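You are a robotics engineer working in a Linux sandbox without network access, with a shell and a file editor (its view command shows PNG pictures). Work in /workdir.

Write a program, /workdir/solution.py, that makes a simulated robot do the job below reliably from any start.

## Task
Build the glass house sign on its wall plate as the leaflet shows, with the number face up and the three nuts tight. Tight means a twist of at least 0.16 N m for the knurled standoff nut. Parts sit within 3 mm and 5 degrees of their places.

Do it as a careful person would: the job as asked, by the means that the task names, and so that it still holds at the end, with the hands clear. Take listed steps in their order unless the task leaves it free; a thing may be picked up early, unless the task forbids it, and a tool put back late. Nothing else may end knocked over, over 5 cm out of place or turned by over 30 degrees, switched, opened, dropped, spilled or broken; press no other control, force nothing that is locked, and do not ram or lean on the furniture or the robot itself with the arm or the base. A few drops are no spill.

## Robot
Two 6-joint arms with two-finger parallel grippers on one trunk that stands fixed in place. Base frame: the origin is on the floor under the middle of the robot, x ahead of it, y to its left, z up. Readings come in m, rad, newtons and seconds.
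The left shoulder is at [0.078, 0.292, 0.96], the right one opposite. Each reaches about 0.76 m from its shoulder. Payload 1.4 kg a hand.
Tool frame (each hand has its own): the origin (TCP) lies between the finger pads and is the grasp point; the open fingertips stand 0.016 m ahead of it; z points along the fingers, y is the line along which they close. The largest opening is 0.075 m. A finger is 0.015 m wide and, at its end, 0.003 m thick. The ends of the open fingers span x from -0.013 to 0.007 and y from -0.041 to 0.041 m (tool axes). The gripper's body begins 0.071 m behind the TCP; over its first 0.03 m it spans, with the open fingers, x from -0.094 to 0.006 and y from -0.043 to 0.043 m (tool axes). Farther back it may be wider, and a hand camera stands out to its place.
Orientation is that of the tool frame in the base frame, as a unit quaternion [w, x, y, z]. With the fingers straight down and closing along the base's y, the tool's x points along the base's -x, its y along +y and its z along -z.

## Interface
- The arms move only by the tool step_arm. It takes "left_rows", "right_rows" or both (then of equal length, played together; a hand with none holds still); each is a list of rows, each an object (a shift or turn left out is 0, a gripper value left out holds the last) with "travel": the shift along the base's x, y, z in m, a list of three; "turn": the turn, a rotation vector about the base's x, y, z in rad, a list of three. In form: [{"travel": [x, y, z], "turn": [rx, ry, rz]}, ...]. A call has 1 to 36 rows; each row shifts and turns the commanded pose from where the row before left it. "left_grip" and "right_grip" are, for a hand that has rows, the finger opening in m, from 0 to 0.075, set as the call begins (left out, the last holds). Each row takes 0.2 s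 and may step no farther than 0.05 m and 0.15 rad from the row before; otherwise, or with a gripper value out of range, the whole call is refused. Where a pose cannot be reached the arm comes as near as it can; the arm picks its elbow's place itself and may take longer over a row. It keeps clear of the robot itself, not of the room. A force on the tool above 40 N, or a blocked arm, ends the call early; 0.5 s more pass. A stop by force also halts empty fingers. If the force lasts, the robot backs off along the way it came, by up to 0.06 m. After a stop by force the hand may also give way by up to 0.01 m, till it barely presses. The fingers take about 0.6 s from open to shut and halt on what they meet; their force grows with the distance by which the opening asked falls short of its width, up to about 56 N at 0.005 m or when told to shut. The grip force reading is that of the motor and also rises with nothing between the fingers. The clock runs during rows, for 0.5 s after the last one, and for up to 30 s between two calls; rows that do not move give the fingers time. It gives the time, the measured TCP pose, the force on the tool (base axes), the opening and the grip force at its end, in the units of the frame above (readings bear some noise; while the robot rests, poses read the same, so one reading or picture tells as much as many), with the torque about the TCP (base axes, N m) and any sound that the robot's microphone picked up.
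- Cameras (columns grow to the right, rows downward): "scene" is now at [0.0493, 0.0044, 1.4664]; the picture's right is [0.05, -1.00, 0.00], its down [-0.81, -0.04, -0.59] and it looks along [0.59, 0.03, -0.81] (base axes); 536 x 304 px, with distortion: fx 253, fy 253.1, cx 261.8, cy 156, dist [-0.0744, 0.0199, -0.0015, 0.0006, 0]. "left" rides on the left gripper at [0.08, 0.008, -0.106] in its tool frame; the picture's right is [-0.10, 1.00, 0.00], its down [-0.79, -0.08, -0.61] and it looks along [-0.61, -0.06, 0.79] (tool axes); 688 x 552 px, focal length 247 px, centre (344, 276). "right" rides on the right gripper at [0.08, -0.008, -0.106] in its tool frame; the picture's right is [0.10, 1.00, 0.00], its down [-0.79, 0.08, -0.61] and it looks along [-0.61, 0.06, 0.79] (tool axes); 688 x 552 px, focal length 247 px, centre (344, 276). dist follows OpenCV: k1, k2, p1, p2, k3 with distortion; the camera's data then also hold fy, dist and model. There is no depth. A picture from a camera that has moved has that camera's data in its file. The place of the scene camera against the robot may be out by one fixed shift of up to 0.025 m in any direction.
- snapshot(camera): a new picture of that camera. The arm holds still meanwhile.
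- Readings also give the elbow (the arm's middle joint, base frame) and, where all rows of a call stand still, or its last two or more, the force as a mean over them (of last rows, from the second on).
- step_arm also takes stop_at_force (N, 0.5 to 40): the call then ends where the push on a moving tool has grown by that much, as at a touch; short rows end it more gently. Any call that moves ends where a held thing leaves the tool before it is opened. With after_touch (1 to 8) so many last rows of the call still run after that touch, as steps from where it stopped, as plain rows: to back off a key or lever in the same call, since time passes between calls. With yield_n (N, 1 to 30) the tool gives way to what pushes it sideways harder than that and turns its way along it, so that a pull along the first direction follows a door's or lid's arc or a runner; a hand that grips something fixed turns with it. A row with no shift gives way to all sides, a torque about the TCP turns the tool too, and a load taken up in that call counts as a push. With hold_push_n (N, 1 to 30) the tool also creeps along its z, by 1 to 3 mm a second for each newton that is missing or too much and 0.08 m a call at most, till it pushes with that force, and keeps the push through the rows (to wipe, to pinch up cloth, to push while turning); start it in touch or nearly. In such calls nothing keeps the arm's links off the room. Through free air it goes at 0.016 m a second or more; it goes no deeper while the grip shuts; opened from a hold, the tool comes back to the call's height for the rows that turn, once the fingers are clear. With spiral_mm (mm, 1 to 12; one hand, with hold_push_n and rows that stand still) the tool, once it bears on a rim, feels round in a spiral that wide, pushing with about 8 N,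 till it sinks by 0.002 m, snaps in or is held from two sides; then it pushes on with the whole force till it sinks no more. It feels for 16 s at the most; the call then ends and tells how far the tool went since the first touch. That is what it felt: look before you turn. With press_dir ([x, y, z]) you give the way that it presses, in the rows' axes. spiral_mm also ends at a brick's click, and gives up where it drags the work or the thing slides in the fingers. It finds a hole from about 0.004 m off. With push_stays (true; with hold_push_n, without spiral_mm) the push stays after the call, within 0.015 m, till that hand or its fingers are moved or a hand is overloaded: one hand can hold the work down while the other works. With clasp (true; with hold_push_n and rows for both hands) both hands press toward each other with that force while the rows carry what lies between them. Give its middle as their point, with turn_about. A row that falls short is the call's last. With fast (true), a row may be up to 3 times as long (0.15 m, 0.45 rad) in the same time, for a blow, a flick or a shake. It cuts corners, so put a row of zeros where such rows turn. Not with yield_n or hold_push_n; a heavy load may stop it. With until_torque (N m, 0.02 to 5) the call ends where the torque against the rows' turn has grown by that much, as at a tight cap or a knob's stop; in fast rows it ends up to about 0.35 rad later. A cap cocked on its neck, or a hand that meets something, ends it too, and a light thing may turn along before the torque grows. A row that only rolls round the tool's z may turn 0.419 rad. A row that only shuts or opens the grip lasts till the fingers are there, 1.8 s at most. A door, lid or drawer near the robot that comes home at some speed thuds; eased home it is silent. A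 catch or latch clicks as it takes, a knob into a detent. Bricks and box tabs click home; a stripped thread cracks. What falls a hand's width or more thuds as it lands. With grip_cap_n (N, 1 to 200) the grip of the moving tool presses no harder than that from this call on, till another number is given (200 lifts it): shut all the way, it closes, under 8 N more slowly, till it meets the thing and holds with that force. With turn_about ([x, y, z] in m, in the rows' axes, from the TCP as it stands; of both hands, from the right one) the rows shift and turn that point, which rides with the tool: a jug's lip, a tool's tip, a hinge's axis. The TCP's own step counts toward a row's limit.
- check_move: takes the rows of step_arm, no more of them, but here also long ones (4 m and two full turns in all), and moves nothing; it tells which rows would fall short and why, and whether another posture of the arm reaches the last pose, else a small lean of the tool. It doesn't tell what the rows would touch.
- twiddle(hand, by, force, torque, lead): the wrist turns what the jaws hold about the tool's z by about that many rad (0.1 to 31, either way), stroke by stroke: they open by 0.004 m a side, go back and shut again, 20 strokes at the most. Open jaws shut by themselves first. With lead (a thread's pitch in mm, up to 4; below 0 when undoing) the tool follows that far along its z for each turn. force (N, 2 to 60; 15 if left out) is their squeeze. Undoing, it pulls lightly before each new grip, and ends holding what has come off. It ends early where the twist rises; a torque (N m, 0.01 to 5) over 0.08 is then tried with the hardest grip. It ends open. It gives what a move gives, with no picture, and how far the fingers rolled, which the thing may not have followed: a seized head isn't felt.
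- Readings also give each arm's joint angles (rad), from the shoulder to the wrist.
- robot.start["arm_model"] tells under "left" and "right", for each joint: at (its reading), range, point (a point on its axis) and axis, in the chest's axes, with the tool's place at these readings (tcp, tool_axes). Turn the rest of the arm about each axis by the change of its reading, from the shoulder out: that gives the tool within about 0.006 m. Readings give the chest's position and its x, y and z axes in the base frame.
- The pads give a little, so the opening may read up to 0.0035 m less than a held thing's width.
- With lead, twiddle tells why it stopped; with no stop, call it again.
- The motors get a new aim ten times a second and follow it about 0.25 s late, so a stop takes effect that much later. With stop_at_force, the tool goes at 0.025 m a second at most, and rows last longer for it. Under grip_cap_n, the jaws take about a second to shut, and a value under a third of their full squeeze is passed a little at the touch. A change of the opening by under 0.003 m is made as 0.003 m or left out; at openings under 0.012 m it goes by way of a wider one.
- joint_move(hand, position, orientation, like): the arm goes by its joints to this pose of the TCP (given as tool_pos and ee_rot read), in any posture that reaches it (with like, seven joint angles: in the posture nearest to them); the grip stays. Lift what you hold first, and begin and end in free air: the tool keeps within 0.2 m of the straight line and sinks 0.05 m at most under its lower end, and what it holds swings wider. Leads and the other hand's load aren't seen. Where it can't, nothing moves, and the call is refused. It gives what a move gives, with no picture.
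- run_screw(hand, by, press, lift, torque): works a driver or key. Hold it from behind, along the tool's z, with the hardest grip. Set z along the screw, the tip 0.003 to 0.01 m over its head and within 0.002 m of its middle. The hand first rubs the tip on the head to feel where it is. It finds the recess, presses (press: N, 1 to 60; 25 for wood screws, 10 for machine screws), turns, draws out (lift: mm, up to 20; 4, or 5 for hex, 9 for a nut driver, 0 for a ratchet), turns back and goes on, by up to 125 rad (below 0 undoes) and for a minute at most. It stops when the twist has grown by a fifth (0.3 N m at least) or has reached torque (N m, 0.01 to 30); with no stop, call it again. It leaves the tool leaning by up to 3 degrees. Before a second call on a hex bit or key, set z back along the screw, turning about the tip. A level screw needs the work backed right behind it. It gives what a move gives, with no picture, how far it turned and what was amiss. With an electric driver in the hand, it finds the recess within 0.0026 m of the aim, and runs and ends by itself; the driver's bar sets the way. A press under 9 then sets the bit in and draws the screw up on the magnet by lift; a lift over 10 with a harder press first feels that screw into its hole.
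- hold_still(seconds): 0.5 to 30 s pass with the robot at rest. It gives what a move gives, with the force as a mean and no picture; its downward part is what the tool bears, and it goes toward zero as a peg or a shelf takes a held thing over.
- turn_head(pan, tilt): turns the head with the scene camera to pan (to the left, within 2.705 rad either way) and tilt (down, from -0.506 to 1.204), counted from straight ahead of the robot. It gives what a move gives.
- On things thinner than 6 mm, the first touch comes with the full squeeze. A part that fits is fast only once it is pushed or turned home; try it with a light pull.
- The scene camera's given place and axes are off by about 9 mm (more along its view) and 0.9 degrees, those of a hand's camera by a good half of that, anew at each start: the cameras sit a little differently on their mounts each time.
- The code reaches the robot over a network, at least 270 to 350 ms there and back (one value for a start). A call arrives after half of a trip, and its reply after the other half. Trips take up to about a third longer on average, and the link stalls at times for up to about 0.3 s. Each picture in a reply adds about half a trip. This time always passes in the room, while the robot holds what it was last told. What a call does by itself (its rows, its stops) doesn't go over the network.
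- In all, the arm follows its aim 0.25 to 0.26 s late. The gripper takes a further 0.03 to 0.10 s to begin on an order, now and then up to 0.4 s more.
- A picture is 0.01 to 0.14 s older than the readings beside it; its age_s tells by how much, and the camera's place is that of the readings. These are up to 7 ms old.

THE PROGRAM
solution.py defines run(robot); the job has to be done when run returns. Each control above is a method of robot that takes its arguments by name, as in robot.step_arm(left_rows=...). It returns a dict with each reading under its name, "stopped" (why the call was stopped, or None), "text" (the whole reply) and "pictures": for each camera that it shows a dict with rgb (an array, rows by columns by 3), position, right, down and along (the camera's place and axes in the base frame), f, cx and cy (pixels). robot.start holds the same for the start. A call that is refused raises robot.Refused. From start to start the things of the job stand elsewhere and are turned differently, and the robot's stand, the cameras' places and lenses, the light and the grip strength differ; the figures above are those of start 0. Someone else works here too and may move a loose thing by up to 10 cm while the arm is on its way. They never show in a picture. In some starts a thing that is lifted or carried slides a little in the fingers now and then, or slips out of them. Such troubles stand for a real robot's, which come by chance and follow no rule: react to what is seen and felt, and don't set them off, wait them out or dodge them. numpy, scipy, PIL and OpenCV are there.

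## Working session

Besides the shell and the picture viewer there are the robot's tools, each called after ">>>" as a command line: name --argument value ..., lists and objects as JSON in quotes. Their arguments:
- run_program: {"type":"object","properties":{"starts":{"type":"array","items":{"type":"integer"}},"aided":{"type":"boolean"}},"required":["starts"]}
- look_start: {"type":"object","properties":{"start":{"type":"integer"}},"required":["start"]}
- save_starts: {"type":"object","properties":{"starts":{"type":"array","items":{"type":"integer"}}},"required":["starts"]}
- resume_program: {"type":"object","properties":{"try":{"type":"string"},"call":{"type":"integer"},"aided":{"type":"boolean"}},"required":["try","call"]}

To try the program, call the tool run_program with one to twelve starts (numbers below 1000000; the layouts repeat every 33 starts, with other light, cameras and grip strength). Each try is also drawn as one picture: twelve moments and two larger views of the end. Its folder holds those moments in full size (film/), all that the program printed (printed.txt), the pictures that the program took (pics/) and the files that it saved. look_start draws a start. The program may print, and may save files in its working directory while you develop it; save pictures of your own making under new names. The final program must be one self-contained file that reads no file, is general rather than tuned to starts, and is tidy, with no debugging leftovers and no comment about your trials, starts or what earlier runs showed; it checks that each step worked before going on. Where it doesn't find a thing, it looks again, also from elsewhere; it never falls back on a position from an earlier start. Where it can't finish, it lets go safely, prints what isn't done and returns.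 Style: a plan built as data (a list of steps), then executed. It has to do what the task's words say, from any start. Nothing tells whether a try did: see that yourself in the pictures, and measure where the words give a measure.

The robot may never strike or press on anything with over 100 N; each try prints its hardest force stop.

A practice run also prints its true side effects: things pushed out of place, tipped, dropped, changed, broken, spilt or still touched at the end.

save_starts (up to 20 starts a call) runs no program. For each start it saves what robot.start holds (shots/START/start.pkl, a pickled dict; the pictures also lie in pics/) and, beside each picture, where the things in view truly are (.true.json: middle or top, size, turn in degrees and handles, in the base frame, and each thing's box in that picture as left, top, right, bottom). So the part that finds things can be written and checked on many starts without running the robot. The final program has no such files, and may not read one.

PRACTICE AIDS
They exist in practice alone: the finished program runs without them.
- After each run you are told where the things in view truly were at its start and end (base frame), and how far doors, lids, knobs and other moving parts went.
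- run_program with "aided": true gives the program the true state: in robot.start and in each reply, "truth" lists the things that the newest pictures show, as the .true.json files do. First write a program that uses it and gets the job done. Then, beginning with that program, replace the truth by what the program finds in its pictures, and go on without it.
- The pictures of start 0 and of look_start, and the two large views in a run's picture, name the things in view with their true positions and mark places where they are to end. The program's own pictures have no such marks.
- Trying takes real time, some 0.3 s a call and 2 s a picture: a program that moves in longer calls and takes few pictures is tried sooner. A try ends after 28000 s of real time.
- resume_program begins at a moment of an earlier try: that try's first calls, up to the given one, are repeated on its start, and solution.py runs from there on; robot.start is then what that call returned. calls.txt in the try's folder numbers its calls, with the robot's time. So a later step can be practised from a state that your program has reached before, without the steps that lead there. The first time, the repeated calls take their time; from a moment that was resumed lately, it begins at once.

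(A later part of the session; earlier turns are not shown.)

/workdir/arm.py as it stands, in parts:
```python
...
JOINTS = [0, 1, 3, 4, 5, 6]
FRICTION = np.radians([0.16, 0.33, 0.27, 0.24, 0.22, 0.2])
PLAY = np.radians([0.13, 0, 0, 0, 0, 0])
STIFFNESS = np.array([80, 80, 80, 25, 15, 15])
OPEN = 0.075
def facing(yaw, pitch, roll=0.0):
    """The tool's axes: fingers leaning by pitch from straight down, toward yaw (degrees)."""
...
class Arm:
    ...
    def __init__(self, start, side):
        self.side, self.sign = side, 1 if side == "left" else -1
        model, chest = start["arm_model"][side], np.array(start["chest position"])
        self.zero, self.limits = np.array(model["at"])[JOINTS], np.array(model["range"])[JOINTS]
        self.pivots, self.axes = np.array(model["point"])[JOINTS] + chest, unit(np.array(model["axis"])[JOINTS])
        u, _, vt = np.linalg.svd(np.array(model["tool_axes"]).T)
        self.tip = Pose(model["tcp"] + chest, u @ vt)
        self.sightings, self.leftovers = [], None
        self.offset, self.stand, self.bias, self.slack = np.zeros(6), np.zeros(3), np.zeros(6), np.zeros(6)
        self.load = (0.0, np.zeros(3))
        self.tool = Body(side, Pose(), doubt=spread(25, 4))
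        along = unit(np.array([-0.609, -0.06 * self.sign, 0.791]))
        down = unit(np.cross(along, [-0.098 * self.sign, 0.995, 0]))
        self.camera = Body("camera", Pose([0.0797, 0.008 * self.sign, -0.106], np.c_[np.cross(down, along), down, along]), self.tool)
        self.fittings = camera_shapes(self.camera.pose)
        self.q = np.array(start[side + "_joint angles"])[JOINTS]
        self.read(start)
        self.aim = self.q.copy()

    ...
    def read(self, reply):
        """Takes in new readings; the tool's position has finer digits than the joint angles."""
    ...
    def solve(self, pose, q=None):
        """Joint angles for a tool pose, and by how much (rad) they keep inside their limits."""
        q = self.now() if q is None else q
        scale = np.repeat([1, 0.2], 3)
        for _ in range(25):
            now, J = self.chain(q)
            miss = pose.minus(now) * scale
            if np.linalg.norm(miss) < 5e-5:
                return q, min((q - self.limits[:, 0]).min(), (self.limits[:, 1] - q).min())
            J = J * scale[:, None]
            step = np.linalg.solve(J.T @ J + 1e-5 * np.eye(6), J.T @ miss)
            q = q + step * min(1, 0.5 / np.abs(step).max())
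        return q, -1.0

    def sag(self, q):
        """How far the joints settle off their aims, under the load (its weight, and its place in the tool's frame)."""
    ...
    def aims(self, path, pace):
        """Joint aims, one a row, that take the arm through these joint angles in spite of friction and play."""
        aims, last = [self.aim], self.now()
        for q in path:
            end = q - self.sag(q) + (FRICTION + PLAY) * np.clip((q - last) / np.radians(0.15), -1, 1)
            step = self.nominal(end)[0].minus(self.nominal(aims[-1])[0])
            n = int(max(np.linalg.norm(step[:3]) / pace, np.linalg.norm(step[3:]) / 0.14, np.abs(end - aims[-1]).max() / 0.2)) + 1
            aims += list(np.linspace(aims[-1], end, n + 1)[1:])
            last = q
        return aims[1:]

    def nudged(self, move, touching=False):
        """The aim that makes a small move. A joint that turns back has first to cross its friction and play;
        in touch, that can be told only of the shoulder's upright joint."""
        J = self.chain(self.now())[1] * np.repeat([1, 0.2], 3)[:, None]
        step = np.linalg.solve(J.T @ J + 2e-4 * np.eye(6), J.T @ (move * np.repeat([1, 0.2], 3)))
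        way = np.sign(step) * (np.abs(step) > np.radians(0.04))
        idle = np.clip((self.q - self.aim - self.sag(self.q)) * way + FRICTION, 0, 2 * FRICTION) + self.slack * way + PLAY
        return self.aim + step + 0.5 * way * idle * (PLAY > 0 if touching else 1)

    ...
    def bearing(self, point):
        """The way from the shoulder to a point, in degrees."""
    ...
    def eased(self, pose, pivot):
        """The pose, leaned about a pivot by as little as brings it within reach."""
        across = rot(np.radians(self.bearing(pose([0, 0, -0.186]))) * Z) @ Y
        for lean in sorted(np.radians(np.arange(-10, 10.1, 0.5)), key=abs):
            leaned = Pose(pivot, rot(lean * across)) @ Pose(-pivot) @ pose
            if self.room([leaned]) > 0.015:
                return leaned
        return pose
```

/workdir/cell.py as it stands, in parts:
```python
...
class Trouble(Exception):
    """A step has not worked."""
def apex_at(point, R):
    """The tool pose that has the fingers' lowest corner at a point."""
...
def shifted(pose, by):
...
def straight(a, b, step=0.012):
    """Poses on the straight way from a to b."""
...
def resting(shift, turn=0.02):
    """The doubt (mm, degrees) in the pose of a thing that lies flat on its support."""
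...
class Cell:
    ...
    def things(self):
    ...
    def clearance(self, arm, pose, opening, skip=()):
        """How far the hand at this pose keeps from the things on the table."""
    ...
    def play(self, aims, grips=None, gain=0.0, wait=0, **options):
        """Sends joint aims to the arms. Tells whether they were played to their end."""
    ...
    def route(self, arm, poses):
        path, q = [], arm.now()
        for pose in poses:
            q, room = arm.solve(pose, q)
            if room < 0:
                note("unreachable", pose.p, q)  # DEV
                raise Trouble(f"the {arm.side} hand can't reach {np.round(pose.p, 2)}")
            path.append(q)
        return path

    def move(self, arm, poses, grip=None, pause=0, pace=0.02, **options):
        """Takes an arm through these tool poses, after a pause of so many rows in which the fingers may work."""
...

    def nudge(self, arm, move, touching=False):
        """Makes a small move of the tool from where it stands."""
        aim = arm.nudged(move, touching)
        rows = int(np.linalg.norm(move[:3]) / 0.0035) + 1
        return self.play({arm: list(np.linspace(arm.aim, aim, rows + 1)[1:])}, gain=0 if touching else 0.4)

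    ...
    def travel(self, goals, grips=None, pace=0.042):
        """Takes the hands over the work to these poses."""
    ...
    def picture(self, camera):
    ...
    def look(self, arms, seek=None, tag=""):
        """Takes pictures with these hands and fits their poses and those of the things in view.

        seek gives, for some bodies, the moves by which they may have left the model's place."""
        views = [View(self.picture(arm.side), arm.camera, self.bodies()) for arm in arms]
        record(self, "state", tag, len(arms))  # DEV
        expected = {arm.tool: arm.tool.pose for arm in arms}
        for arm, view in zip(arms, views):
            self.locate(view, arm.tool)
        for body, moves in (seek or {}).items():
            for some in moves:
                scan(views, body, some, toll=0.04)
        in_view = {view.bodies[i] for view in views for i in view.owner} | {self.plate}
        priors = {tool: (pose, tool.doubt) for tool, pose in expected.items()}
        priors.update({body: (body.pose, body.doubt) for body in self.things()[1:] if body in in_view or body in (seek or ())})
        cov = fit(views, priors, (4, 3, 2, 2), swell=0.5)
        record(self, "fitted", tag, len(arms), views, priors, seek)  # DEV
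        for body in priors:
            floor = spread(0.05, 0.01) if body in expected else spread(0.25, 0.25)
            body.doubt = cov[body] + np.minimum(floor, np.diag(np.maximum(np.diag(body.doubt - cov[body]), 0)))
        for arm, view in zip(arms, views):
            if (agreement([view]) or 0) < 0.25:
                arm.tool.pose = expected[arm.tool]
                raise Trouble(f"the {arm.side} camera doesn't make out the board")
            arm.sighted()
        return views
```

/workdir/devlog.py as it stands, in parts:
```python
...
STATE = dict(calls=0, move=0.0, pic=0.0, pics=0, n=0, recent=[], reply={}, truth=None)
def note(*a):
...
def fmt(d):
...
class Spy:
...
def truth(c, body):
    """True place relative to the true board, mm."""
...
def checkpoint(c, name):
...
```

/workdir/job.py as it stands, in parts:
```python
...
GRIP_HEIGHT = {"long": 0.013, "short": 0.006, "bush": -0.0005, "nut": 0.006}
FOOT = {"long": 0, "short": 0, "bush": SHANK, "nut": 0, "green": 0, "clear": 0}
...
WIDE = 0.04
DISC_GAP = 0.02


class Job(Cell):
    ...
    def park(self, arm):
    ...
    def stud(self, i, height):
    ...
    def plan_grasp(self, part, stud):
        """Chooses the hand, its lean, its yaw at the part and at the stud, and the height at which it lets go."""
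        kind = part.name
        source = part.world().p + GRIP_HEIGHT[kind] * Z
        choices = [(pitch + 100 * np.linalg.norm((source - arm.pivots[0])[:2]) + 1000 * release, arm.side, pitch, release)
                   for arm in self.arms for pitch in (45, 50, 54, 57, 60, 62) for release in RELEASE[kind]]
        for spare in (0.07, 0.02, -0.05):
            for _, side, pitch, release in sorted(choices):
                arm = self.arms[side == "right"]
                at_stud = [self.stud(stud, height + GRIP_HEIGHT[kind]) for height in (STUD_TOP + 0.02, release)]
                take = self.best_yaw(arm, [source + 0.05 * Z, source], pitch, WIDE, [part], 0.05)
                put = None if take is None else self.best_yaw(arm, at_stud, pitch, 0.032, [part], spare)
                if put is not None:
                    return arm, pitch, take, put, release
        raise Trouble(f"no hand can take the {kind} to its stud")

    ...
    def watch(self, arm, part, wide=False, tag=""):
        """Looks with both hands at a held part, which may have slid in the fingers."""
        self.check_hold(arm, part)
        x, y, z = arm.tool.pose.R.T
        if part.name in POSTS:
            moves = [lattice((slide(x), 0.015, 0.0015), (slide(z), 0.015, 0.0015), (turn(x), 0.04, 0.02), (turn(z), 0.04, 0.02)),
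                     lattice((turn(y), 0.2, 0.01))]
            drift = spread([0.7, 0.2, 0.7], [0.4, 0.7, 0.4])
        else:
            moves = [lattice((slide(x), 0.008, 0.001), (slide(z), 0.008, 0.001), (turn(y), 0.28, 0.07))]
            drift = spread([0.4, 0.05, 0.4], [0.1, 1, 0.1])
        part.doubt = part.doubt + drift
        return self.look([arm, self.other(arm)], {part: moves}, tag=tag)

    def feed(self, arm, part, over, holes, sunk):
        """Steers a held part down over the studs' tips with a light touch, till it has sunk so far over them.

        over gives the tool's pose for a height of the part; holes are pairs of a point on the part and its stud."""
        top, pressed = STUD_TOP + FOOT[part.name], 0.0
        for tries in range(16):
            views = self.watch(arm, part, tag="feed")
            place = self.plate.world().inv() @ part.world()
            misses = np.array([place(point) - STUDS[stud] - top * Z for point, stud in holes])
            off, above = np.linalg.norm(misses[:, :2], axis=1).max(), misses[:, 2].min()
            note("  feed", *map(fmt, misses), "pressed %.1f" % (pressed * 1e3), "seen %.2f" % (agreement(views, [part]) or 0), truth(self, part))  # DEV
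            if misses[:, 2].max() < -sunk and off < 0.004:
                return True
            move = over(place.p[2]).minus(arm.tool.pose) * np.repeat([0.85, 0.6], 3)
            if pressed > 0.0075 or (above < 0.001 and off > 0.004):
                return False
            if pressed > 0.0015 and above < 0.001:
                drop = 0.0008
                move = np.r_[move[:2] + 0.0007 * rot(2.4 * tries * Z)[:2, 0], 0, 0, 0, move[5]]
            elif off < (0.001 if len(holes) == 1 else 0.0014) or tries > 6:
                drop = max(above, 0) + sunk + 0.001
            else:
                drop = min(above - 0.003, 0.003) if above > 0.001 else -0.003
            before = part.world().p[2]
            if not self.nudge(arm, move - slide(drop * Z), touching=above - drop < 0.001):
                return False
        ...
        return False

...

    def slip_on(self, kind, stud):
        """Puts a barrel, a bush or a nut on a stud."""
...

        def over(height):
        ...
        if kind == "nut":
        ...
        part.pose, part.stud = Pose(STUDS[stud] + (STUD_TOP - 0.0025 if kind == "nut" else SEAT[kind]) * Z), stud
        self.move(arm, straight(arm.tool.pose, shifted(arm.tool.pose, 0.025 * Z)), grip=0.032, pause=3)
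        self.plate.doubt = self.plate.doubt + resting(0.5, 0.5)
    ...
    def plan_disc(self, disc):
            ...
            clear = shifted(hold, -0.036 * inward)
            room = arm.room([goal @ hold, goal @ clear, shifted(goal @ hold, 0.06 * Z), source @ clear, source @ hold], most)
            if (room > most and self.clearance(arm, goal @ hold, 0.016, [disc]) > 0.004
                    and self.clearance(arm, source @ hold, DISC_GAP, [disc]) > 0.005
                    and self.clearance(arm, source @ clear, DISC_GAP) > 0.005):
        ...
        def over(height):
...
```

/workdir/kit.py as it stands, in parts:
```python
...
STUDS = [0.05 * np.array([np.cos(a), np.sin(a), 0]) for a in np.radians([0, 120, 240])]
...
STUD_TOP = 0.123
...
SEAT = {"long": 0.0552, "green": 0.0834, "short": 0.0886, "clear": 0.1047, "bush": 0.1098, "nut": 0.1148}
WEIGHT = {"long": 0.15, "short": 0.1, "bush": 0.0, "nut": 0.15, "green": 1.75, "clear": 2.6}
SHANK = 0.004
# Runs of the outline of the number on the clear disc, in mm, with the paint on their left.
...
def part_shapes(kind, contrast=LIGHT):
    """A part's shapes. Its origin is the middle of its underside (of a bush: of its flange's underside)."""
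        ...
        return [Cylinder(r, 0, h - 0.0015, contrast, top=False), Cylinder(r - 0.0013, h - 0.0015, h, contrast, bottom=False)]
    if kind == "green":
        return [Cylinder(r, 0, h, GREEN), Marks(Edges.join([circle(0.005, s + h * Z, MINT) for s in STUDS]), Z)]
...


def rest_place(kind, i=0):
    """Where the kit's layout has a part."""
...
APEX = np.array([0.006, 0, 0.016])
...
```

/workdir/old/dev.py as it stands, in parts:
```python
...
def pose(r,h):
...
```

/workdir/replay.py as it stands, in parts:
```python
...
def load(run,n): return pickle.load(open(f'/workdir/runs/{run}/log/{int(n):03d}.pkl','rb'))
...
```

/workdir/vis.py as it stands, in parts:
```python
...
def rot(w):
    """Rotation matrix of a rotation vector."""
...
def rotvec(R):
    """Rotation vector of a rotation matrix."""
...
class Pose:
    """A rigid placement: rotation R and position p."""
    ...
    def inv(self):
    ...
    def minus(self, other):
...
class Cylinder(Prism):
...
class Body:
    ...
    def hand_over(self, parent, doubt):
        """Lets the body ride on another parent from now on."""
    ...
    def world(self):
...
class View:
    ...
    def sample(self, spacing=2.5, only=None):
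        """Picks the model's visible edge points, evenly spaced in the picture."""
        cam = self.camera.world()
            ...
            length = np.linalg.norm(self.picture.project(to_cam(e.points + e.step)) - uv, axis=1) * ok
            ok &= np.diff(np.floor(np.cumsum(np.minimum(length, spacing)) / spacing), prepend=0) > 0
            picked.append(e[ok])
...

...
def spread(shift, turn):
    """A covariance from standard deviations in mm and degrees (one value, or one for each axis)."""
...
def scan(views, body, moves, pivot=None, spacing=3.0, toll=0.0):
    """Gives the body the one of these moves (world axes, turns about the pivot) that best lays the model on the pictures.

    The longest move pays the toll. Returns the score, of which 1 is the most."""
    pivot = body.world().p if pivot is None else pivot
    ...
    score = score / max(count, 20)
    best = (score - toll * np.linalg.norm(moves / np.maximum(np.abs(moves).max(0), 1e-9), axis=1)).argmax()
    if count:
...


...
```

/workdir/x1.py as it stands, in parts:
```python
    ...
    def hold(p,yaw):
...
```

View /workdir/tmp/a.png

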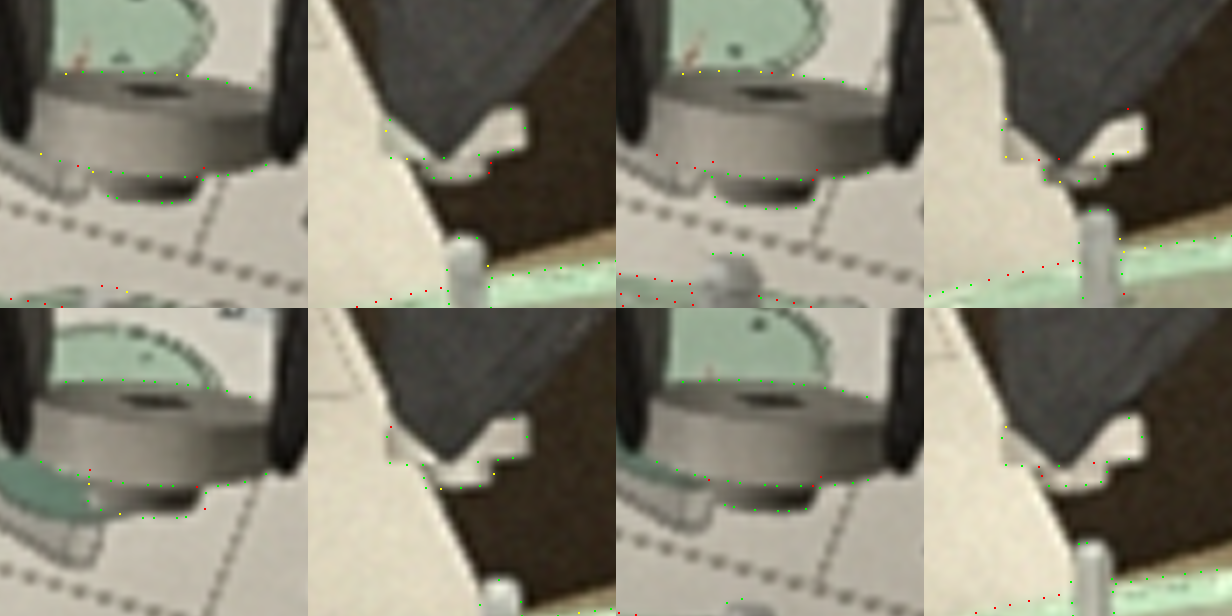

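```bash
cd /workdir && export OMP_NUM_THREADS=1 && python - <<'EOF'
import pickle,glob,numpy as np
np.set_printoptions(linewidth=200,suppress=True,precision=3)
s=pickle.load(open('shots/1/start.pkl','rb'))
print(np.array(s['arm_model']['left']['range']).T)
for n in range(35,47):
    e=pickle.load(open(f'runs/015_start1/log/{n:03d}.pkl','rb')); r=e['reply']
    print(n,e['tag'],np.array(r['left_joint angles']),r['left_force'],r['left_wrist_torque'])
for n in range(74,79):
    e=pickle.load(open(f'runs/015_start3/log/{n:03d}.pkl','rb')); r=e['reply']
    print(n,e['tag'],np.array(r['left_joint angles']),r['left_force'],r['left_wrist_torque'])
EOF
grep -v "^look" runs/015_start3/dev.txt | grep -A12 "## 9" | cut -c1-150; for s in 0 3 7; do grep -E "^plan green|  (up|over|low|down|done|out|sprang) .*(bias|;)" runs/015_start$s/dev.txt | grep -v "true.*true" | sed 's/ plate.*//' | cut -c1-170; done
```

```text
[[-2.583 -1.536  0.     0.035 -1.536  0.035 -2.059]
 [ 3.019  2.059  0.     3.054  1.536  3.107  2.059]]
35 disc near [-0.311  1.222  0.     1.686 -1.37   0.454  1.534] [-2.4, -0.7, 2.7] [-0.04, 0.05, 0.04]
36 disc at [-0.284  1.187  0.     1.868 -1.515  0.473  1.541] [3.2, 2.2, -5.8] [0.02, -0.1, -0.04]
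37 disc up [-0.288  1.033  0.     1.939 -1.419  0.468  1.531] [-0.4, 0.0, -2.0] [0.07, -0.11, -0.02]
38 over [ 0.293  0.817  0.     2.082 -1.36   1.052  1.532] [-1.0, 0.4, 0.5] [0.05, -0.03, 0.01]
39 feed [ 0.291  0.899  0.     2.061 -1.419  1.052  1.534] [-2.0, 0.8, 0.1] [0.07, 0.03, -0.01]
40 feed [ 0.291  0.899  0.     2.063 -1.431  1.052  1.534] [0.4, -0.7, -1.0] [0.08, -0.04, 0.02]
41 feed [ 0.291  0.906  0.     2.073 -1.449  1.052  1.534] [-0.5, 0.6, 0.6] [0.05, 0.02, -0.02]
42 feed [ 0.295  0.911  0.     2.07  -1.447  1.052  1.538] [-5.5, 1.9, 3.0] [0.03, -0.17, -0.04]
43 feed [ 0.29   0.934  0.     2.054 -1.452  1.042  1.541] [-0.3, -1.1, 2.1] [0.1, 0.04, 0.05]
44 disc low [ 0.288  1.031  0.     2.014 -1.506  1.037  1.538] [-2.5, -0.5, -4.7] [0.0, -0.13, 0.04]
45 disc low [ 0.288  1.038  0.     2.009 -1.506  1.04   1.536] [-1.8, 0.1, 0.8] [0.03, 0.0, -0.02]
46 disc low [ 0.288  1.045  0.     2.002 -1.506  1.033  1.536] [-2.1, -0.4, 0.2] [0.08, -0.03, 0.04]
74 feed [0.726 1.203 0.    0.408 0.621 1.593 0.016] [-8.6, 7.5, -0.6] [-0.09, -0.06, -0.11]
75 feed [0.723 1.201 0.    0.412 0.614 1.59  0.016] [-8.4, 7.7, -0.8] [-0.04, -0.1, 0.08]
76 feed [0.726 1.22  0.    0.368 0.637 1.588 0.014] [-2.9, 2.9, -0.2] [-0.05, -0.07, 0.04]
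77 feed [0.73  1.211 0.    0.41  0.618 1.59  0.014] [-7.4, 6.9, -2.1] [-0.09, -0.09, -0.05]
78 feed [0.728 1.211 0.    0.4   0.614 1.585 0.012] [-8.2, 7.2, 0.6] [-0.06, -0.1, 0.05]
## 9 slip_on short 2
plan short 2 left 50 -30 -40 0.094
  settle left [-2.4 1.2 -6.1] [-0.9 0.2 -2.0] [-0.3 -0.1 -0.0]
  grasp miss [-1.1 0.7 -1.7]  opening 0.0179 12.0
  watch right 85 0.25 0 55
  trials 0.20 0.80
  feed [0.3 1.4 2.5] pressed 0.0 seen 0.89 
  feed [0.0 -2.1 1.5] pressed 0.0 seen 0.83 
  feed [-1.2 -1.3 -0.5] pressed 0.0 seen 0.89 
  feed [0.6 -1.6 8.5] pressed 0.0 seen 0.92 
  feed [1.2 0.1 9.1] pressed 0.0 seen 0.92 
  feed [1.9 -0.4 8.7] pressed 0.0 seen 0.92 
  feed [1.4 -0.1 9.5] pressed 0.0 seen 0.92 
plan green left -50 -40 -90 0.27
  up [19.1 235.0 97.7 ; 0.1 0.2 0.4] true [ 19 235 100] y-90 t0 bias [-0.03  0.18  0.45 -0.13 -0.08 -0.1 ] tau [ 0.      0.8826  0.4483  0.1588  0.0062 -0.1327]
  over [0.5 1.2 153.2 ; -0.0 0.7 0.2] true [  0   0 154] y-89 t1 bias [-0.03 -0.1   0.56  0.51 -0.08 -0.07] tau [ 0.      1.0056  0.622   0.3376  0.0033 -0.1328]
  low [1.1 -0.3 88.4 ; 0.1 0.4 0.6] true [ 0  0 92] y-89 t0 bias [ 0.05 -0.14  0.28  0.94  0.03 -0.2 ] tau [ 0.      1.0069  0.5802  0.3441 -0.0011 -0.1327]
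  low [1.4 -0.4 86.1 ; 0.2 0.1 0.5] true [ 1  0 89] y-89 t0 bias [ 0.04 -0.13  0.21  1.13  0.09 -0.2 ] tau [ 0.      1.0065  0.5783  0.3433 -0.0025 -0.1325]
  low [0.8 -1.0 85.1 ; -0.2 -0.5 0.4] true [ 0 -1 88] y-89 t1 bias [ 0.05  0.09 -0.03  0.99  0.11 -0.09] tau [ 0.      1.0055  0.5747  0.3407 -0.0071 -0.1325]
  low [-0.5 -0.6 84.8 ; -0.2 -0.5 0.6] true [-1 -1 88] y-89 t1 bias [ 0.07  0.06  0.01  0.88  0.1  -0.09] tau [ 0.      1.0028  0.5721  0.3382 -0.0072 -0.1325]
  low [-0.2 0.1 83.9 ; -0.1 -0.2 1.3] true [-1  0 87] y-89 t0 bias [ 0.11  0.06  0.09  0.66  0.28 -0.09] tau [ 0.      1.0027  0.5722  0.3381 -0.0055 -0.1326]
  low [-0.4 1.0 83.7 ; -0.0 0.3 0.5] true [-1  1 87] y-90 t0 bias [ 0.09  0.16  0.16  0.66  0.27 -0.09] tau [ 0.      1.0006  0.5698  0.3318 -0.0028 -0.1326]
  low [1.3 0.1 86.9 ; -0.1 -0.3 0.6] true [ 1  0 90] y-90 t0 bias [ 0.09  0.18  0.07  0.66  0.26 -0.14] tau [ 0.      1.0036  0.5727  0.3303 -0.0057 -0.1326]
  down [-0.3 -0.6 83.1 ; 0.1 -0.0 0.1] true [-1 -1 87] y-91 t0 bias [ 0.09  0.17  0.11  0.58  0.36 -0.12] tau [0. 0. 0. 0. 0. 0.]
  sprang [-0.5 -0.6 -0.4 ; -0.0 0.1 -0.4]
  out [-5.3 -8.7 0.3 ; -0.2 -0.7 -1.6]
  done [-0.9 -1.1 83.4 ; 0.0 -0.0 0.0] true [-1 -1 86] y-91 t0 bias [ 0.51  0.27 -0.03  0.13 -0.04 -0.12] tau [0. 0. 0. 0. 0. 0.]
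  done [0.7 -0.2 55.6] 0.8210526315789474   [-0.3 0.4 0.4 ; -0.0 -0.1 -0.0]
  done [-0.5 0.3 55.5] 0.9387755102040817   [-0.9 0.2 0.4 ; -0.0 -0.1 0.2]
  done [0.1 -0.7 55.3] 0.9038461538461539   [-1.0 1.3 0.4 ; -0.0 -0.1 -0.1]
plan green left -50 -40 -90 0.25
  up [19.1 233.5 94.7 ; 0.7 1.0 0.4]  bias [-0.06  0.07  0.24  0.79 -0.02 -0.09] tau [ 0.      0.9014  0.482   0.2357  0.0126 -0.1297]
  over [0.4 -1.4 154.5 ; 0.2 0.4 -0.2]  bias [-0.02 -0.2  -0.05  1.72 -0.02 -0.09] tau [ 0.      1.0991  0.7059  0.4002  0.0016 -0.1296]
  low [-0.4 0.9 89.8 ; -0.2 -0.7 -0.2]  bias [-0.02 -0.26  0.01  1.91 -0.03 -0.3 ] tau [ 0.      1.096   0.6629  0.4022 -0.0058 -0.1297]
  low [-0.8 0.8 87.1 ; -0.1 -0.3 -0.3]  bias [ 0.02 -0.18  0.07  1.68 -0.02 -0.22] tau [ 0.      1.0959  0.6622  0.4029 -0.0037 -0.1297]
  low [0.3 0.0 85.6 ; -0.2 -0.4 -0.6]  bias [-0.01 -0.05 -0.07  1.48 -0.11 -0.22] tau [ 0.      1.0981  0.6629  0.4028 -0.0044 -0.1297]
  down [-0.5 0.5 83.4 ; -0.0 -0.2 0.4]  bias [-0.01 -0.05 -0.07  1.48 -0.11 -0.22] tau [0. 0. 0. 0. 0. 0.]
  sprang [-0.5 0.1 -0.5 ; 0.0 0.1 -0.1]
  out [-4.9 -5.5 3.1 ; -0.5 -1.1 -1.0]
  done [-0.5 0.5 83.4 ; 0.0 -0.0 0.7]  bias [ 0.28  0.05 -0.04  0.7  -0.32 -0.22] tau [0. 0. 0. 0. 0. 0.]
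  done [0.5 0.3 88.6] 0.8985507246376812   [-0.6 -0.5 0.4 ; -0.1 0.1 -0.2]
  done [0.1 0.5 88.6] 0.9863013698630136   [-1.1 -0.1 0.6 ; -0.1 0.1 -0.1]
plan green left -45 -100 -90 0.09
  up [17.8 234.5 98.5 ; -0.2 0.0 -0.1] true [ 19 235 101] y-90 t0 bias [-0.07  0.31  0.21  0.04 -0.09 -0.13] tau [ 0.      0.7709  0.3511  0.1015  0.0001 -0.163 ]
  over [0.3 0.1 154.2 ; 0.1 0.4 -0.1] true [ -1  -1 155] y-90 t1 bias [-0.07 -0.02  0.15  0.82 -0.09 -0.13] tau [ 0.      0.8647  0.5112  0.2679  0.0027 -0.163 ]
  low [1.3 -0.0 89.1 ; 0.1 -0.3 0.5] true [ 1  0 93] y-89 t1 bias [-0.06 -0.13  0.36  0.97 -0.05 -0.39] tau [ 0.      0.8669  0.4567  0.2709 -0.0032 -0.1629]
  low [1.1 -0.2 86.3 ; -0.1 -0.2 0.7] true [ 1  0 90] y-90 t0 bias [-0.02  0.02  0.24  0.8   0.06 -0.29] tau [ 0.      0.8661  0.4534  0.2695 -0.0034 -0.1629]
  low [1.0 -0.5 84.7 ; -0.1 -0.2 0.6] true [ 1 -1 88] y-90 t0 bias [ 0.03  0.11  0.1   0.9   0.13 -0.29] tau [ 0.      0.8658  0.452   0.2674 -0.0027 -0.163 ]
  low [0.5 0.3 84.8 ; -0.0 -0.3 0.3] true [ 0  0 88] y-90 t1 bias [ 0.04  0.11  0.1   0.89  0.13 -0.29] tau [ 0.      0.8639  0.4501  0.2651 -0.0029 -0.163 ]
  down [-1.0 -0.0 83.1 ; -0.0 0.1 -0.3] true [-1  0 87] y-91 t0 bias [ 0.04  0.11  0.1   0.89  0.13 -0.29] tau [0. 0. 0. 0. 0. 0.]
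  sprang [0.3 0.3 2.0 ; -0.1 -0.7 0.2]
  out [1.0 0.6 4.9 ; -0.1 -1.0 0.1]
  done [-0.1 0.2 83.4 ; 0.0 -0.0 -0.2] true [ 0  0 86] y-91 t0 bias [ 0.01 -0.01  0.06  0.55  0.13 -0.29] tau [0. 0. 0. 0. 0. 0.]
```

```bash
cd /workdir && mkdir -p old/v2 && cp vis.py kit.py arm.py cell.py job.py old/v2/ && python - <<'EOF'
import re
def sub(f,a,b,n=1):
    s=open(f).read(); assert s.count(a)>=1,(f,a); open(f,'w').write(s.replace(a,b) if n==0 else s.replace(a,b,n))
# kit
sub('kit.py','SHANK = 0.004','SHANK = 0.0038')
sub('kit.py','''    if kind == "green":''','''    if kind == "bush":
        return [Cylinder(r, 0, h, contrast), Cylinder(0.0049, -SHANK, 0, contrast, top=False)]
    if kind == "green":''')
# vis
sub('vis.py','''            ok &= np.diff(np.floor(np.cumsum(np.minimum(length, spacing)) / spacing), prepend=0) > 0''',
'''            pace = np.clip(length.sum() / 80, 0.4 * spacing, spacing)
            ok &= np.diff(np.floor(np.cumsum(np.minimum(length, pace)) / pace), prepend=0) > 0''')
sub('vis.py','"""Picks the model\'s visible edge points, evenly spaced in the picture."""','"""Picks the model\'s visible edge points, evenly spaced in the picture, and closer on small things."""')
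sub('vis.py','''    The longest move pays the toll. Returns the score, of which 1 is the most."""''','''    Any move at all pays the toll, and the longest a little more. Returns the score, of which 1 is the most."""''')
sub('vis.py','''    best = (score - toll * np.linalg.norm(moves / np.maximum(np.abs(moves).max(0), 1e-9), axis=1)).argmax()''',
'''    length = np.linalg.norm(moves / np.maximum(np.abs(moves).max(0), 1e-9), axis=1)
    best = (score - toll * ((length > 0) + 0.3 * length)).argmax()''')
# arm
sub('arm.py','STIFFNESS = np.array([80, 80, 80, 25, 15, 15])','STIFFNESS = np.array([80, 80, 80, 10, 10, 10])\n# The elbow\'s room counts for less, since a stretched arm is hard to steer.\nROOM = np.array([1, 1, 0.15, 1, 1, 1])')
sub('arm.py','''                return q, min((q - self.limits[:, 0]).min(), (self.limits[:, 1] - q).min())''',
'''                aim = q - self.sag(q)
                return q, min((ROOM * (aim - self.limits[:, 0])).min(), (self.limits[:, 1] - aim).min())''')
sub('arm.py','''            end = q - self.sag(q) + (FRICTION + PLAY) * np.clip((q - last) / np.radians(0.15), -1, 1)
''','''            end = q - self.sag(q) + (FRICTION + PLAY) * np.clip((q - last) / np.radians(0.15), -1, 1)
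            end = np.clip(end, *self.limits.T)
''')
sub('arm.py','''    def nudged(self, move, touching=False):
        """The aim that makes a small move. A joint that turns back has first to cross its friction and play;
        in touch, that can be told only of the shoulder's upright joint."""''','''    def nudged(self, move):
        """The aim that makes a small move. A joint that turns back has first to cross its friction and play."""''')
sub('arm.py','return self.aim + step + 0.5 * way * idle * (PLAY > 0 if touching else 1)','return np.clip(self.aim + step + 0.5 * way * idle, *self.limits.T)')
sub('arm.py','if self.room([leaned]) > 0.015:','if self.room([leaned]) > 0.012:')
sub('arm.py','''np.array(model["range"])[JOINTS]''','''np.array(model["range"])[JOINTS] + [0.002, -0.002]''')
# cell
sub('cell.py','            if room < 0:\n','            if room < -0.1:\n')
sub('cell.py','''    def nudge(self, arm, move, touching=False):''','''    def nudge(self, arm, move, gain=0.4):''')
sub('cell.py','aim = arm.nudged(move, touching)','aim = arm.nudged(move)')
sub('cell.py','gain=0 if touching else 0.4)','gain=gain)')
sub('cell.py','''            for some in moves:
                scan(views, body, some, toll=0.04)
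''','''            before = body.pose
            for some in moves:
                scan(views, body, some, toll=0.1)
            if np.abs(body.pose.minus(before)).max() > 1e-6:
                note("  moved", body.name, fmt(body.pose.minus(before)))  # DEV
                body.doubt = 25 * body.doubt
''')
s=open('job.py').read()
a=s.index('    def feed(self'); b=s.index('    def slip_on(self')
s=s[:a]+'''    def misses(self, part, holes):
        """How far a part's holes are beside their studs at the most, and their heights."""
        place = self.plate.world().inv() @ part.world()
        misses = np.array([place(point) - STUDS[stud] for point, stud in holes])
        return np.linalg.norm(misses[:, :2], axis=1).max(), misses[:, 2]

    def stir(self, arm, pose, radius):
        """Feels round a pose in a spiral."""
        spiral = [shifted(pose, radius * min(1, (i + 2) / 12) * rot(i * np.pi / 3 * Z) @ X) for i in range(17)]
        self.move(arm, spiral + [pose])

    def thread(self, arm, part, over, holes, sunk):
        """Gets a held part so far down over the studs' tips, with a light touch.

        over gives the tool's pose for a height of the part; holes are pairs of a point on the part and its stud."""
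        top = STUD_TOP + FOOT[part.name]

        def report(what):  # DEV
            place = self.plate.world().inv() @ part.world()  # DEV
            note("  " + what, *[fmt(place(point) - STUDS[stud] - top * Z) for point, stud in holes], truth(self, part))  # DEV

        self.watch(arm, part, tag="over")
        for attempt in range(5):
            self.move(arm, straight(arm.tool.pose, over(top + 0.005)), gain=0.7)
            for _ in range(4):
                self.watch(arm, part, tag="aim")
                report("aim")  # DEV
                off, heights = self.misses(part, holes)
                if off < 0.0018 and np.ptp(heights) < 0.003:
                    break
                self.nudge(arm, over(top + 0.004).minus(arm.tool.pose) * np.repeat([0.85, 0.6], 3))
            goal = over(top - PRESS)
            self.nudge(arm, goal.minus(arm.tool.pose) * [0.85, 0.85, 1, 0.6, 0.6, 0.6], gain=0)
            report("down")  # DEV
            for radius in (0.002, 0.003):
                if self.misses(part, holes)[1].max() > top - sunk:
                    self.stir(arm, goal, radius)
                    report("stirred")  # DEV
            self.watch(arm, part, tag="fed")
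            report("fed")  # DEV
            off, heights = self.misses(part, holes)
            if heights.max() < top - sunk and off < (0.002 if len(holes) == 1 else 0.004):
                return
            self.move(arm, straight(arm.tool.pose, arm.eased(shifted(arm.tool.pose, 0.015 * Z), part.world().p)), gain=0.7)
            self.plate.doubt = self.plate.doubt + resting(0.5, 0.5)
            self.watch(arm, part, tag="again")
        raise Trouble(f"the {part.name} doesn't go over the stud")

'''+s[b:]
s=s.replace('DISC_GAP = 0.02\n','DISC_GAP = 0.02\nPRESS = 0.006\n')
s=s.replace('spread([0.4, 0.05, 0.4], [0.1, 1, 0.1])','spread([0.25, 0.05, 0.25], [0.1, 1, 0.1])')
s=s.replace('for spare in (0.07, 0.02, -0.05):','for spare in (0.1, 0.07, 0.04, 0.02, -0.05):')
s=s.replace('''                    and self.clearance(arm, source @ hold, DISC_GAP''','''                    and self.clearance(arm, goal @ clear, DISC_GAP, [disc]) > 0.005
                    and self.clearance(arm, source @ hold, DISC_GAP''')
s=s.replace('''            room = arm.room([goal @ hold, goal @ clear, shifted(goal @ hold, 0.06 * Z), source @ clear, source @ hold], most)
''','''            arm.load = (WEIGHT[kind], hold.inv().p)
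            room = arm.room([goal @ hold, shifted(goal @ hold, 0.06 * Z)], most)
            arm.load = (0.0, 0 * X)
            room = min(room, arm.room([goal @ clear, source @ clear, source @ hold], most)) if room > most else room
''')
s+='''
    def plan_strokes(self, nut):
        """Chooses the hand, its lean and the widest range of yaws in which it can turn a nut."""
        choices = []
        points = [self.stud(nut.stud, height + GRIP_HEIGHT["nut"]) for height in (STUD_TOP, SEAT["nut"] - 0.002)]
        for arm, pitch in product(self.arms, (45, 50, 55, 60, 65)):
            yaws = []
            for way in (1, -1):
                for yaw in arm.bearing(points[0]) + way * np.arange(0, 61, 5):
                    poses = [apex_at(point, facing(yaw, pitch)) for point in points]
                    skip = [part for part in self.parts if getattr(part, "stud", None) == nut.stud]
                    if arm.room(poses, 0.04) < 0.04 or self.clearance(arm, poses[1], AJAR, skip + [self.plate]) < 0.005:
                        break
                    yaws.append(yaw)
            if yaws:
                choices.append((np.ptp(yaws) - pitch / 4, arm.side, pitch, max(yaws), min(yaws)))
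        if not choices:
            raise Trouble("no hand can turn the nut")
        _, side, pitch, first, last = max(choices)
        return self.arms[side == "right"], pitch, first, last

    def at_nut(self, nut, pitch, first, last):
        """Tool poses on the way round a nut, from one yaw to another."""
        point = self.stud(nut.stud, nut.pose.p[2] + GRIP_HEIGHT["nut"])
        return [apex_at(point, facing(yaw, pitch)) for yaw in np.linspace(first, last, int(abs(last - first) / 7) + 2)]
'''
s=s.replace('DISC_GAP = 0.02\n','AJAR = 0.034\nDISC_GAP = 0.02\n')
s=s.replace('grip=0.032, pause=3','grip=AJAR, pause=3').replace('pitch, 0.032, [part], spare','pitch, AJAR, [part], spare')
open('job.py','w').write(s)
EOF
cat > solution.py <<'EOF'
import os
os.environ["OMP_NUM_THREADS"] = "1"
import sys, traceback, pickle
sys.path.insert(0, "/workdir")
from job import *


def resume(robot, run, name):
    c, st = pickle.load(open(f"/workdir/runs/{run}/ck_{name}.pkl", "rb"))
    c.robot = Spy(robot)
    STATE.update(st)
    for p in c.parts:
        if p.parent is c.board:
            p.shapes = part_shapes(p.name)
    return c


def nut_test(c, stud):
    nut = next(p for p in c.parts if p.name == "nut" and getattr(p, "stud", None) == stud)
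    arm, pitch, first, last = c.plan_strokes(nut)
    note("strokes", arm.side, pitch, first, last)
    other = c.other(arm)
    start = c.at_nut(nut, pitch, first, last)[0]
    c.travel({arm: shifted(start, 0.02 * Z), other: c.park(other)}, {arm: AJAR})
    c.look([arm], tag="nut hover")
    c.move(arm, straight(arm.tool.pose, c.at_nut(nut, pitch, first, last)[0]), gain=0.7)

    def tr():
        T = min((t for t in STATE["truth"] if "nut" in t["name"]), key=lambda t: np.linalg.norm(t["centre"] - STATE["C"] - STUDS[stud] - 0.125 * Z))
        return T["yaw"], T["centre"][2] - 0.76

    def yaw():
        return np.degrees(np.arctan2(arm.tool.pose.R[1, 2], arm.tool.pose.R[0, 2]))
    for k in range(45):
        if k % 3 == 0:
            nut.doubt = nut.doubt + spread([0, 0, 1], 0)
            c.look([arm], tag="nut")
        way = c.at_nut(nut, pitch, first, last)
        m0 = arm.tool.pose(APEX) - way[0](APEX)
        y0, _ = tr()
        h0, t0 = yaw(), arm.torque[2]
        ok = c.move(arm, way[1:], grip=0, pause=4, pace=0.045, grip_cap_n=15, until_torque=0.15)
        y1, z = tr()
        note(f"stroke {k} miss {fmt(m0)} {fmt(arm.tool.pose(APEX) - way[0](APEX))} hand {yaw() - h0:.0f} nut {(y1 - y0 - 10) % -360 + 10:.0f} z {z * 1e3:.1f} est {nut.pose.p[2] * 1e3:.1f} torque {t0} {arm.torque} force {arm.force} grip {arm.opening} {STATE['reply'][arm.side + '_gripper_force']}")
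        now = yaw()
        c.move(arm, c.at_nut(nut, pitch, now, first)[1:], grip=AJAR, pause=3, pace=0.045, gain=0.5)
        if not ok:
            break
    checkpoint(c, "seated")


def run(robot):
    c = resume(robot, "015_start1", "10")
    try:
        for n, (name, *args) in enumerate([("slip_on", "bush", i) for i in range(3)] + [("slip_on", "nut", 0)]):
            note("##", n, name, *args)
            getattr(c, name)(*args)
            checkpoint(c, "%02d" % (n + 11))
        nut_test(c, 0)
    except Exception:
        note(traceback.format_exc())
EOF
export OMP_NUM_THREADS=1; python - <<'EOF'
import pickle,time
from job import *
c,st=pickle.load(open('/workdir/runs/015_start1/ck_10.pkl','rb')); print(st)
nut=[p for p in c.parts if p.name=='nut'][0]
for i in range(3):
    nut.hand_over(c.plate,resting(1)); nut.pose=Pose(STUDS[i]+0.12*Z); nut.stud=i
    t=time.time(); r=c.plan_strokes(nut); print(r[0].side,r[1:],time.time()-t)
EOF
sed -n 325,329p runs/015_start1/calls.txt | cut -c1-150; rm -f dev.txt
```

```text
{'calls': 327, 'n': 102, 'C': array([0.5 , 0.  , 0.76])}
left (45, 27.798294133142974, -92.20170586685703) 0.5030174255371094
right (45, 99.59247952240361, -20.407520477596393) 0.6411075592041016
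right (45, 91.67599191022255, -28.324008089777454) 0.6348259449005127
325 417.5 s step_arm
326 417.8 s snapshot
327 418.4 s snapshot
328 423.9 s step_arm
329 424.3 s snapshot
```

>>> resume_program --try "015_start1" --call 327 --aided true

```text
start 1: the program ran to its end; ended at 610 s after 124 calls; force stops 0; side effects: none; picture: runs/016_start1/film.png
truly, at the start (base frame, m): green drilled disc middle [0.52, 0.235, 0.822], turned -90.0 degrees; clear number disc middle [0.52, -0.235, 0.822], turned -90.0 degrees; long standoff barrel middle [0.37, 0.206, 0.774], turned 0.0 degrees; short standoff barrel middle [0.37, 0.05, 0.768], turned 0.0 degrees; white nylon bush middle [0.37, -0.05, 0.772], turned 0.0 degrees; long standoff barrel middle [0.37, 0.258, 0.774], turned 0.0 degrees; short standoff barrel middle [0.37, 0.102, 0.768], turned 0.0 degrees; white nylon bush middle [0.37, -0.102, 0.772], turned 0.0 degrees; long standoff barrel middle [0.37, 0.31, 0.774], turned 0.0 degrees; short standoff barrel middle [0.37, 0.154, 0.768], turned 0.0 degrees; white nylon bush middle [0.37, -0.154, 0.772], turned 0.0 degrees; knurled standoff nut middle [0.37, -0.206, 0.767], turned 0.0 degrees; knurled standoff nut middle [0.37, -0.258, 0.767], turned 0.0 degrees; knurled standoff nut middle [0.37, -0.31, 0.767], turned 0.0 degrees; steel wall plate middle [0.512, 0.0, 0.847], turned -90.0 degrees; sign work board middle [0.48, 0.0, 0.78], turned -90.0 degrees
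truly, at the end (base frame, m): green drilled disc middle [0.502, 0.002, 0.846], turned -90.0 degrees; clear number disc middle [0.5, 0.0, 0.867], turned -89.0 degrees; long standoff barrel middle [0.55, 0.001, 0.83], turned -19.0 degrees; short standoff barrel middle [0.55, 0.001, 0.857], turned 6.0 degrees; white nylon bush middle [0.55, 0.001, 0.87], turned -7.0 degrees; long standoff barrel middle [0.475, 0.043, 0.83], turned -25.0 degrees; short standoff barrel middle [0.475, 0.044, 0.857], turned 2.0 degrees; white nylon bush middle [0.475, 0.043, 0.87], turned -7.0 degrees; short standoff barrel middle [0.476, -0.043, 0.857], turned -12.0 degrees; white nylon bush middle [0.476, -0.043, 0.87], turned 10.0 degrees; knurled standoff nut middle [0.55, 0.0, 0.888], turned 11.0 degrees; knurled standoff nut middle [0.37, -0.258, 0.767], turned 0.0 degrees; knurled standoff nut middle [0.37, -0.31, 0.767], turned 0.0 degrees; steel wall plate middle [0.513, 0.0, 0.847], turned -90.0 degrees; sign work board middle [0.48, 0.0, 0.78], turned -90.0 degrees; house sign leaflet middle [0.778, 0.006, 0.873], turned -92.0 degrees
```

```bash
cd /workdir; ls runs | tail -3; grep -v "^look" runs/016*/dev.txt | cut -c1-220
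```

```text
015_start3
015_start7
016_start1
## 0 slip_on bush 0
plan bush 0 right 45 39 31 0.115
  settle right [-1.1 -1.9 -6.0] [-0.1 0.4 0.1]
  grasp miss [-0.7 -0.7 -0.7] true [-130  -50   13] y0 t0 opening 0.0194 15.0
  watch left 85 0.25 0 55
  aim [-0.2 -1.3 5.1] true [ 50  -2 133] y-7 t0
  down [4.3 2.1 0.3] true [ 54   1 128] y-7 t1
  stirred [6.6 2.0 -3.3] true [ 57   1 125] y-8 t1
  fed [7.5 0.9 -2.9] true [ 57   1 125] y-8 t1
  aim [1.2 -0.9 4.8] true [ 51  -1 132] y-7 t1
  down [-0.6 0.4 -2.3] true [ 50   0 126] y-7 t0
  stirred [-0.9 0.1 -6.6] true [ 50   0 122] y-7 t1
  trials 0.44 0.47 0.51
  fed [-0.1 0.6 -5.1] true [ 50   0 123] y-7 t1
  low [0.3 0.0 117.3]
  done [-0.3 0.6 109.5] 0.6276595744680851 true [ 50   0 110] y-7 t0 true [13  0 87] y-90 t0 [0.1 -0.1 0.7 ; -0.1 -0.0 -0.1]
=== 11: calls 357 sim 466.2 real 1437 cpu 7 move 194 pic 44/16
## 1 slip_on bush 1
plan bush 1 right 45 33 40 0.115
  settle right [-1.0 -1.0 -6.0] [0.7 0.1 -0.6]
  grasp miss [0.7 0.2 0.9] true [-130 -102   13] y0 t0 opening 0.0194 13.3
  watch left 85 0.25 0 55
  aim [-0.6 1.1 5.6] true [-25  44 133] y6 t0
  down [2.3 4.0 -0.0] true [-22  47 128] y6 t1
  stirred [3.7 4.0 -0.2] true [-19  45 127] y6 t1
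  stirred [4.5 4.8 -1.3] true [-19  47 126] y6 t1
  fed [6.0 3.4 -1.3] true [-19  47 126] y6 t1
  aim [0.7 0.7 6.8] true [-24  44 135] y7 t1
  down [0.1 0.7 -1.9] true [-24  44 127] y7 t0
  stirred [0.8 3.5 -1.0] true [-24  47 128] y7 t0
  stirred [-0.8 4.9 -1.8] true [-27  50 127] y7 t0
  fed [-2.0 6.7 -0.6] true [-27  50 127] y7 t0
  aim [1.1 0.6 6.1] true [-24  44 134] y6 t0
  down [1.0 -0.7 -0.9] true [-23  43 128] y6 t0
  stirred [1.0 2.1 -1.1] true [-24  46 128] y6 t1
  stirred [-0.6 0.8 -2.6] true [-25  44 126] y6 t1
  fed [-0.1 0.8 -1.2] true [-25  44 127] y6 t0
  aim [0.8 2.1 7.8] true [-24  45 136] y7 t0
  aim [-0.7 -0.8 2.6] true [-25  42 130] y6 t1
  down [-0.3 -0.6 -5.0] true [-25  43 122] y6 t0
  fed [-0.2 -0.4 -5.3] true [-25  43 122] y6 t0
  low [-0.9 -0.6 114.5]
  done [-0.0 0.2 110.2] 0.46875 true [-25  43 113] y4 t0 true [13  0 87] y-90 t0 [-0.3 -0.0 0.7 ; 0.1 0.1 0.1]
=== 12: calls 412 sim 551.3 real 1946 cpu 17 move 613 pic 124/46
## 2 slip_on bush 2
plan bush 2 right 45 25 32 0.115
  settle right [1.1 -3.4 -7.3] [1.0 -1.5 -0.4] [0.9 0.3 0.6]
  grasp miss [-0.5 -0.3 -0.7] true [-129 -154   13] y0 t0 opening 0.0198 14.3
  watch left 85 0.25 0 55
  aim [0.4 -0.2 5.5] true [-24 -43 133] y6 t0
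  down [-1.2 0.3 -8.1] true [-25 -43 120] y6 t1
  fed [-0.3 -0.2 -8.1] true [-25 -43 120] y6 t1
  low [-0.7 -0.2 115.4]
  done [0.2 -0.4 109.6] 0.7789473684210526 true [-25 -44 110] y10 t0 true [13  0 87] y-90 t0 [-0.2 0.0 0.6 ; 0.1 -0.1 -0.2]
=== 13: calls 432 sim 580.1 real 2046 cpu 20 move 689 pic 146/56
## 3 slip_on nut 0
plan nut 0 right 45 17 31 0.1205
  settle right [1.4 0.7 -6.2] [1.5 1.1 0.5]
  grasp miss [-0.2 -0.7 -0.2] true [-130 -205    8] y0 t0 opening 0.0224 15.1
  watch left 85 0.25 0 55
  aim [-0.1 1.6 3.7] true [ 50   1 134] y15 t0
  down [0.0 2.1 -2.4] true [ 50   0 128] y23 t0
  fed [0.2 0.0 -2.1] true [ 50   0 128] y23 t0
  done [0.3 -0.1 120.8] 0.855072463768116 true [ 50   0 128] y11 t0 true [13  0 87] y-90 t0 [0.2 0.9 0.5 ; -0.0 -0.1 0.2]
=== 14: calls 451 sim 608.9 real 2174 cpu 24 move 789 pic 171/66
strokes left 45 27.938112223599816 -92.06188777640018
unreachable [ 0.5387 -0.0071  0.923 ] [0.7001 1.25   0.1617 1.3452 2.2649 1.0361]
Traceback (most recent call last):
  File "solution.py", line 59, in run
    nut_test(c, 0)
    ~~~~~~~~^^^^^^
  File "solution.py", line 24, in nut_test
    c.travel({arm: shifted(start, 0.02 * Z), other: c.park(other)}, {arm: AJAR})
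    ~~~~~~~~^^^^^^^^^^^^^^^^^^^^^^^^^^^^^^^^^^^^^^^^^^^^^^^^^^^^^^^^^^^^^^^^^^^^
  File "/workdir/cell.py", line 166, in travel
    aims = {arm: arm.aims(self.overhead(arm, goal), pace) for arm, goal in goals.items()}
                          ~~~~~~~~~~~~~^^^^^^^^^^^
  File "/workdir/cell.py", line 153, in overhead
    first, last = arm.now(), self.route(arm, [goal])[0]
                             ~~~~~~~~~~^^^^^^^^^^^^^
  File "/workdir/cell.py", line 112, in route
    raise Trouble(f"the {arm.side} hand can't reach {np.round(pose.p, 2)}")
cell.Trouble: the left hand can't reach [ 0.54 -0.01  0.92]
```

```bash
cd /workdir && export OMP_NUM_THREADS=1 && head -2 runs/016_start1/calls.txt && tail -3 runs/016_start1/calls.txt && cat > q6.py <<'EOF'
from replay import *
import glob
# the clear disc on its post: estimate against the known truth
for run in ('015_start0','015_start1','015_start3','015_start7'):
    out=[]
    for f in sorted(glob.glob(f'/workdir/runs/{run}/log/*.pkl')):
        e=pickle.load(open(f,'rb')); S=e['state'][0]
        if e['tag'] in('survey','disc hover','disc near','disc at') or len(out)<3:
            for name,p,R,par in S:
                if name in('clear',) and par==0: out.append((e['tag'],np.round((p-rest_place(name))*1e3,1),round(np.degrees(rotvec(R))[2],2)))
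    print(run); [print('  ',o) for o in out[:2]+out[-3:]]
EOF
python q6.py; python replay.py 015_start1 2 3 110 p 1 102 >/dev/null; grep -n "disc near\|disc hover" runs/015_start1/dev.txt | cut -c1-60
```

```text
1 5.7 s step_arm
2 6.0 s snapshot
449 608.9 s step_arm
450 609.2 s snapshot
451 609.7 s snapshot
015_start0
   ('survey', array([-0.6, -0.7, -0. ]), np.float64(-0.3))
   ('survey', array([-0.4, -0.6, -0. ]), np.float64(-0.99))
   ('disc hover', array([-0.4, -0.6,  0. ]), np.float64(-0.99))
   ('disc near', array([-0.4, -0.6,  0. ]), np.float64(-0.99))
   ('disc at', array([-0.4, -0.6,  0. ]), np.float64(-0.99))
015_start1
   ('survey', array([-1.2, -0.2, -0. ]), np.float64(-0.51))
   ('survey', array([-1. , -0.2, -0. ]), np.float64(-1.01))
   ('disc hover', array([-1.1,  0.2,  0. ]), np.float64(-1.1))
   ('disc near', array([-1. ,  0.2,  0. ]), np.float64(-1.1))
   ('disc at', array([-1. ,  0.2,  0. ]), np.float64(-1.11))
015_start3
   ('survey', array([-1.4, -0.1,  0. ]), np.float64(-0.64))
   ('survey', array([-1.1,  0. ,  0. ]), np.float64(-0.89))
   ('disc hover', array([-1.1, -0. ,  0. ]), np.float64(-0.89))
   ('disc near', array([-1.1, -0. ,  0. ]), np.float64(-0.89))
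   ('disc at', array([-1.1, -0. ,  0. ]), np.float64(-0.89))
015_start7
   ('survey', array([-0.8, -0.6, -0. ]), np.float64(-0.59))
   ('survey', array([-0.5, -0.3,  0. ]), np.float64(-0.93))
   ('disc hover', array([-0.5, -0.3,  0. ]), np.float64(-0.93))
   ('disc near', array([-0.5, -0.3,  0. ]), np.float64(-0.93))
   ('disc at', array([-0.5, -0.3,  0. ]), np.float64(-0.93))
88:look#34 disc hover | left [1.0 -0.1 1.5 ; -0.1 -0.0 0.1] 
89:look#35 disc near | left [1.7 -1.2 -0.0 ; -0.1 0.2 0.1] 0
218:look#88 disc hover | right [2.3 -0.4 -0.4 ; 0.1 -0.1 0.1
219:look#89 disc near | right [0.0 0.1 0.9 ; 0.1 0.1 0.0] 0.
```

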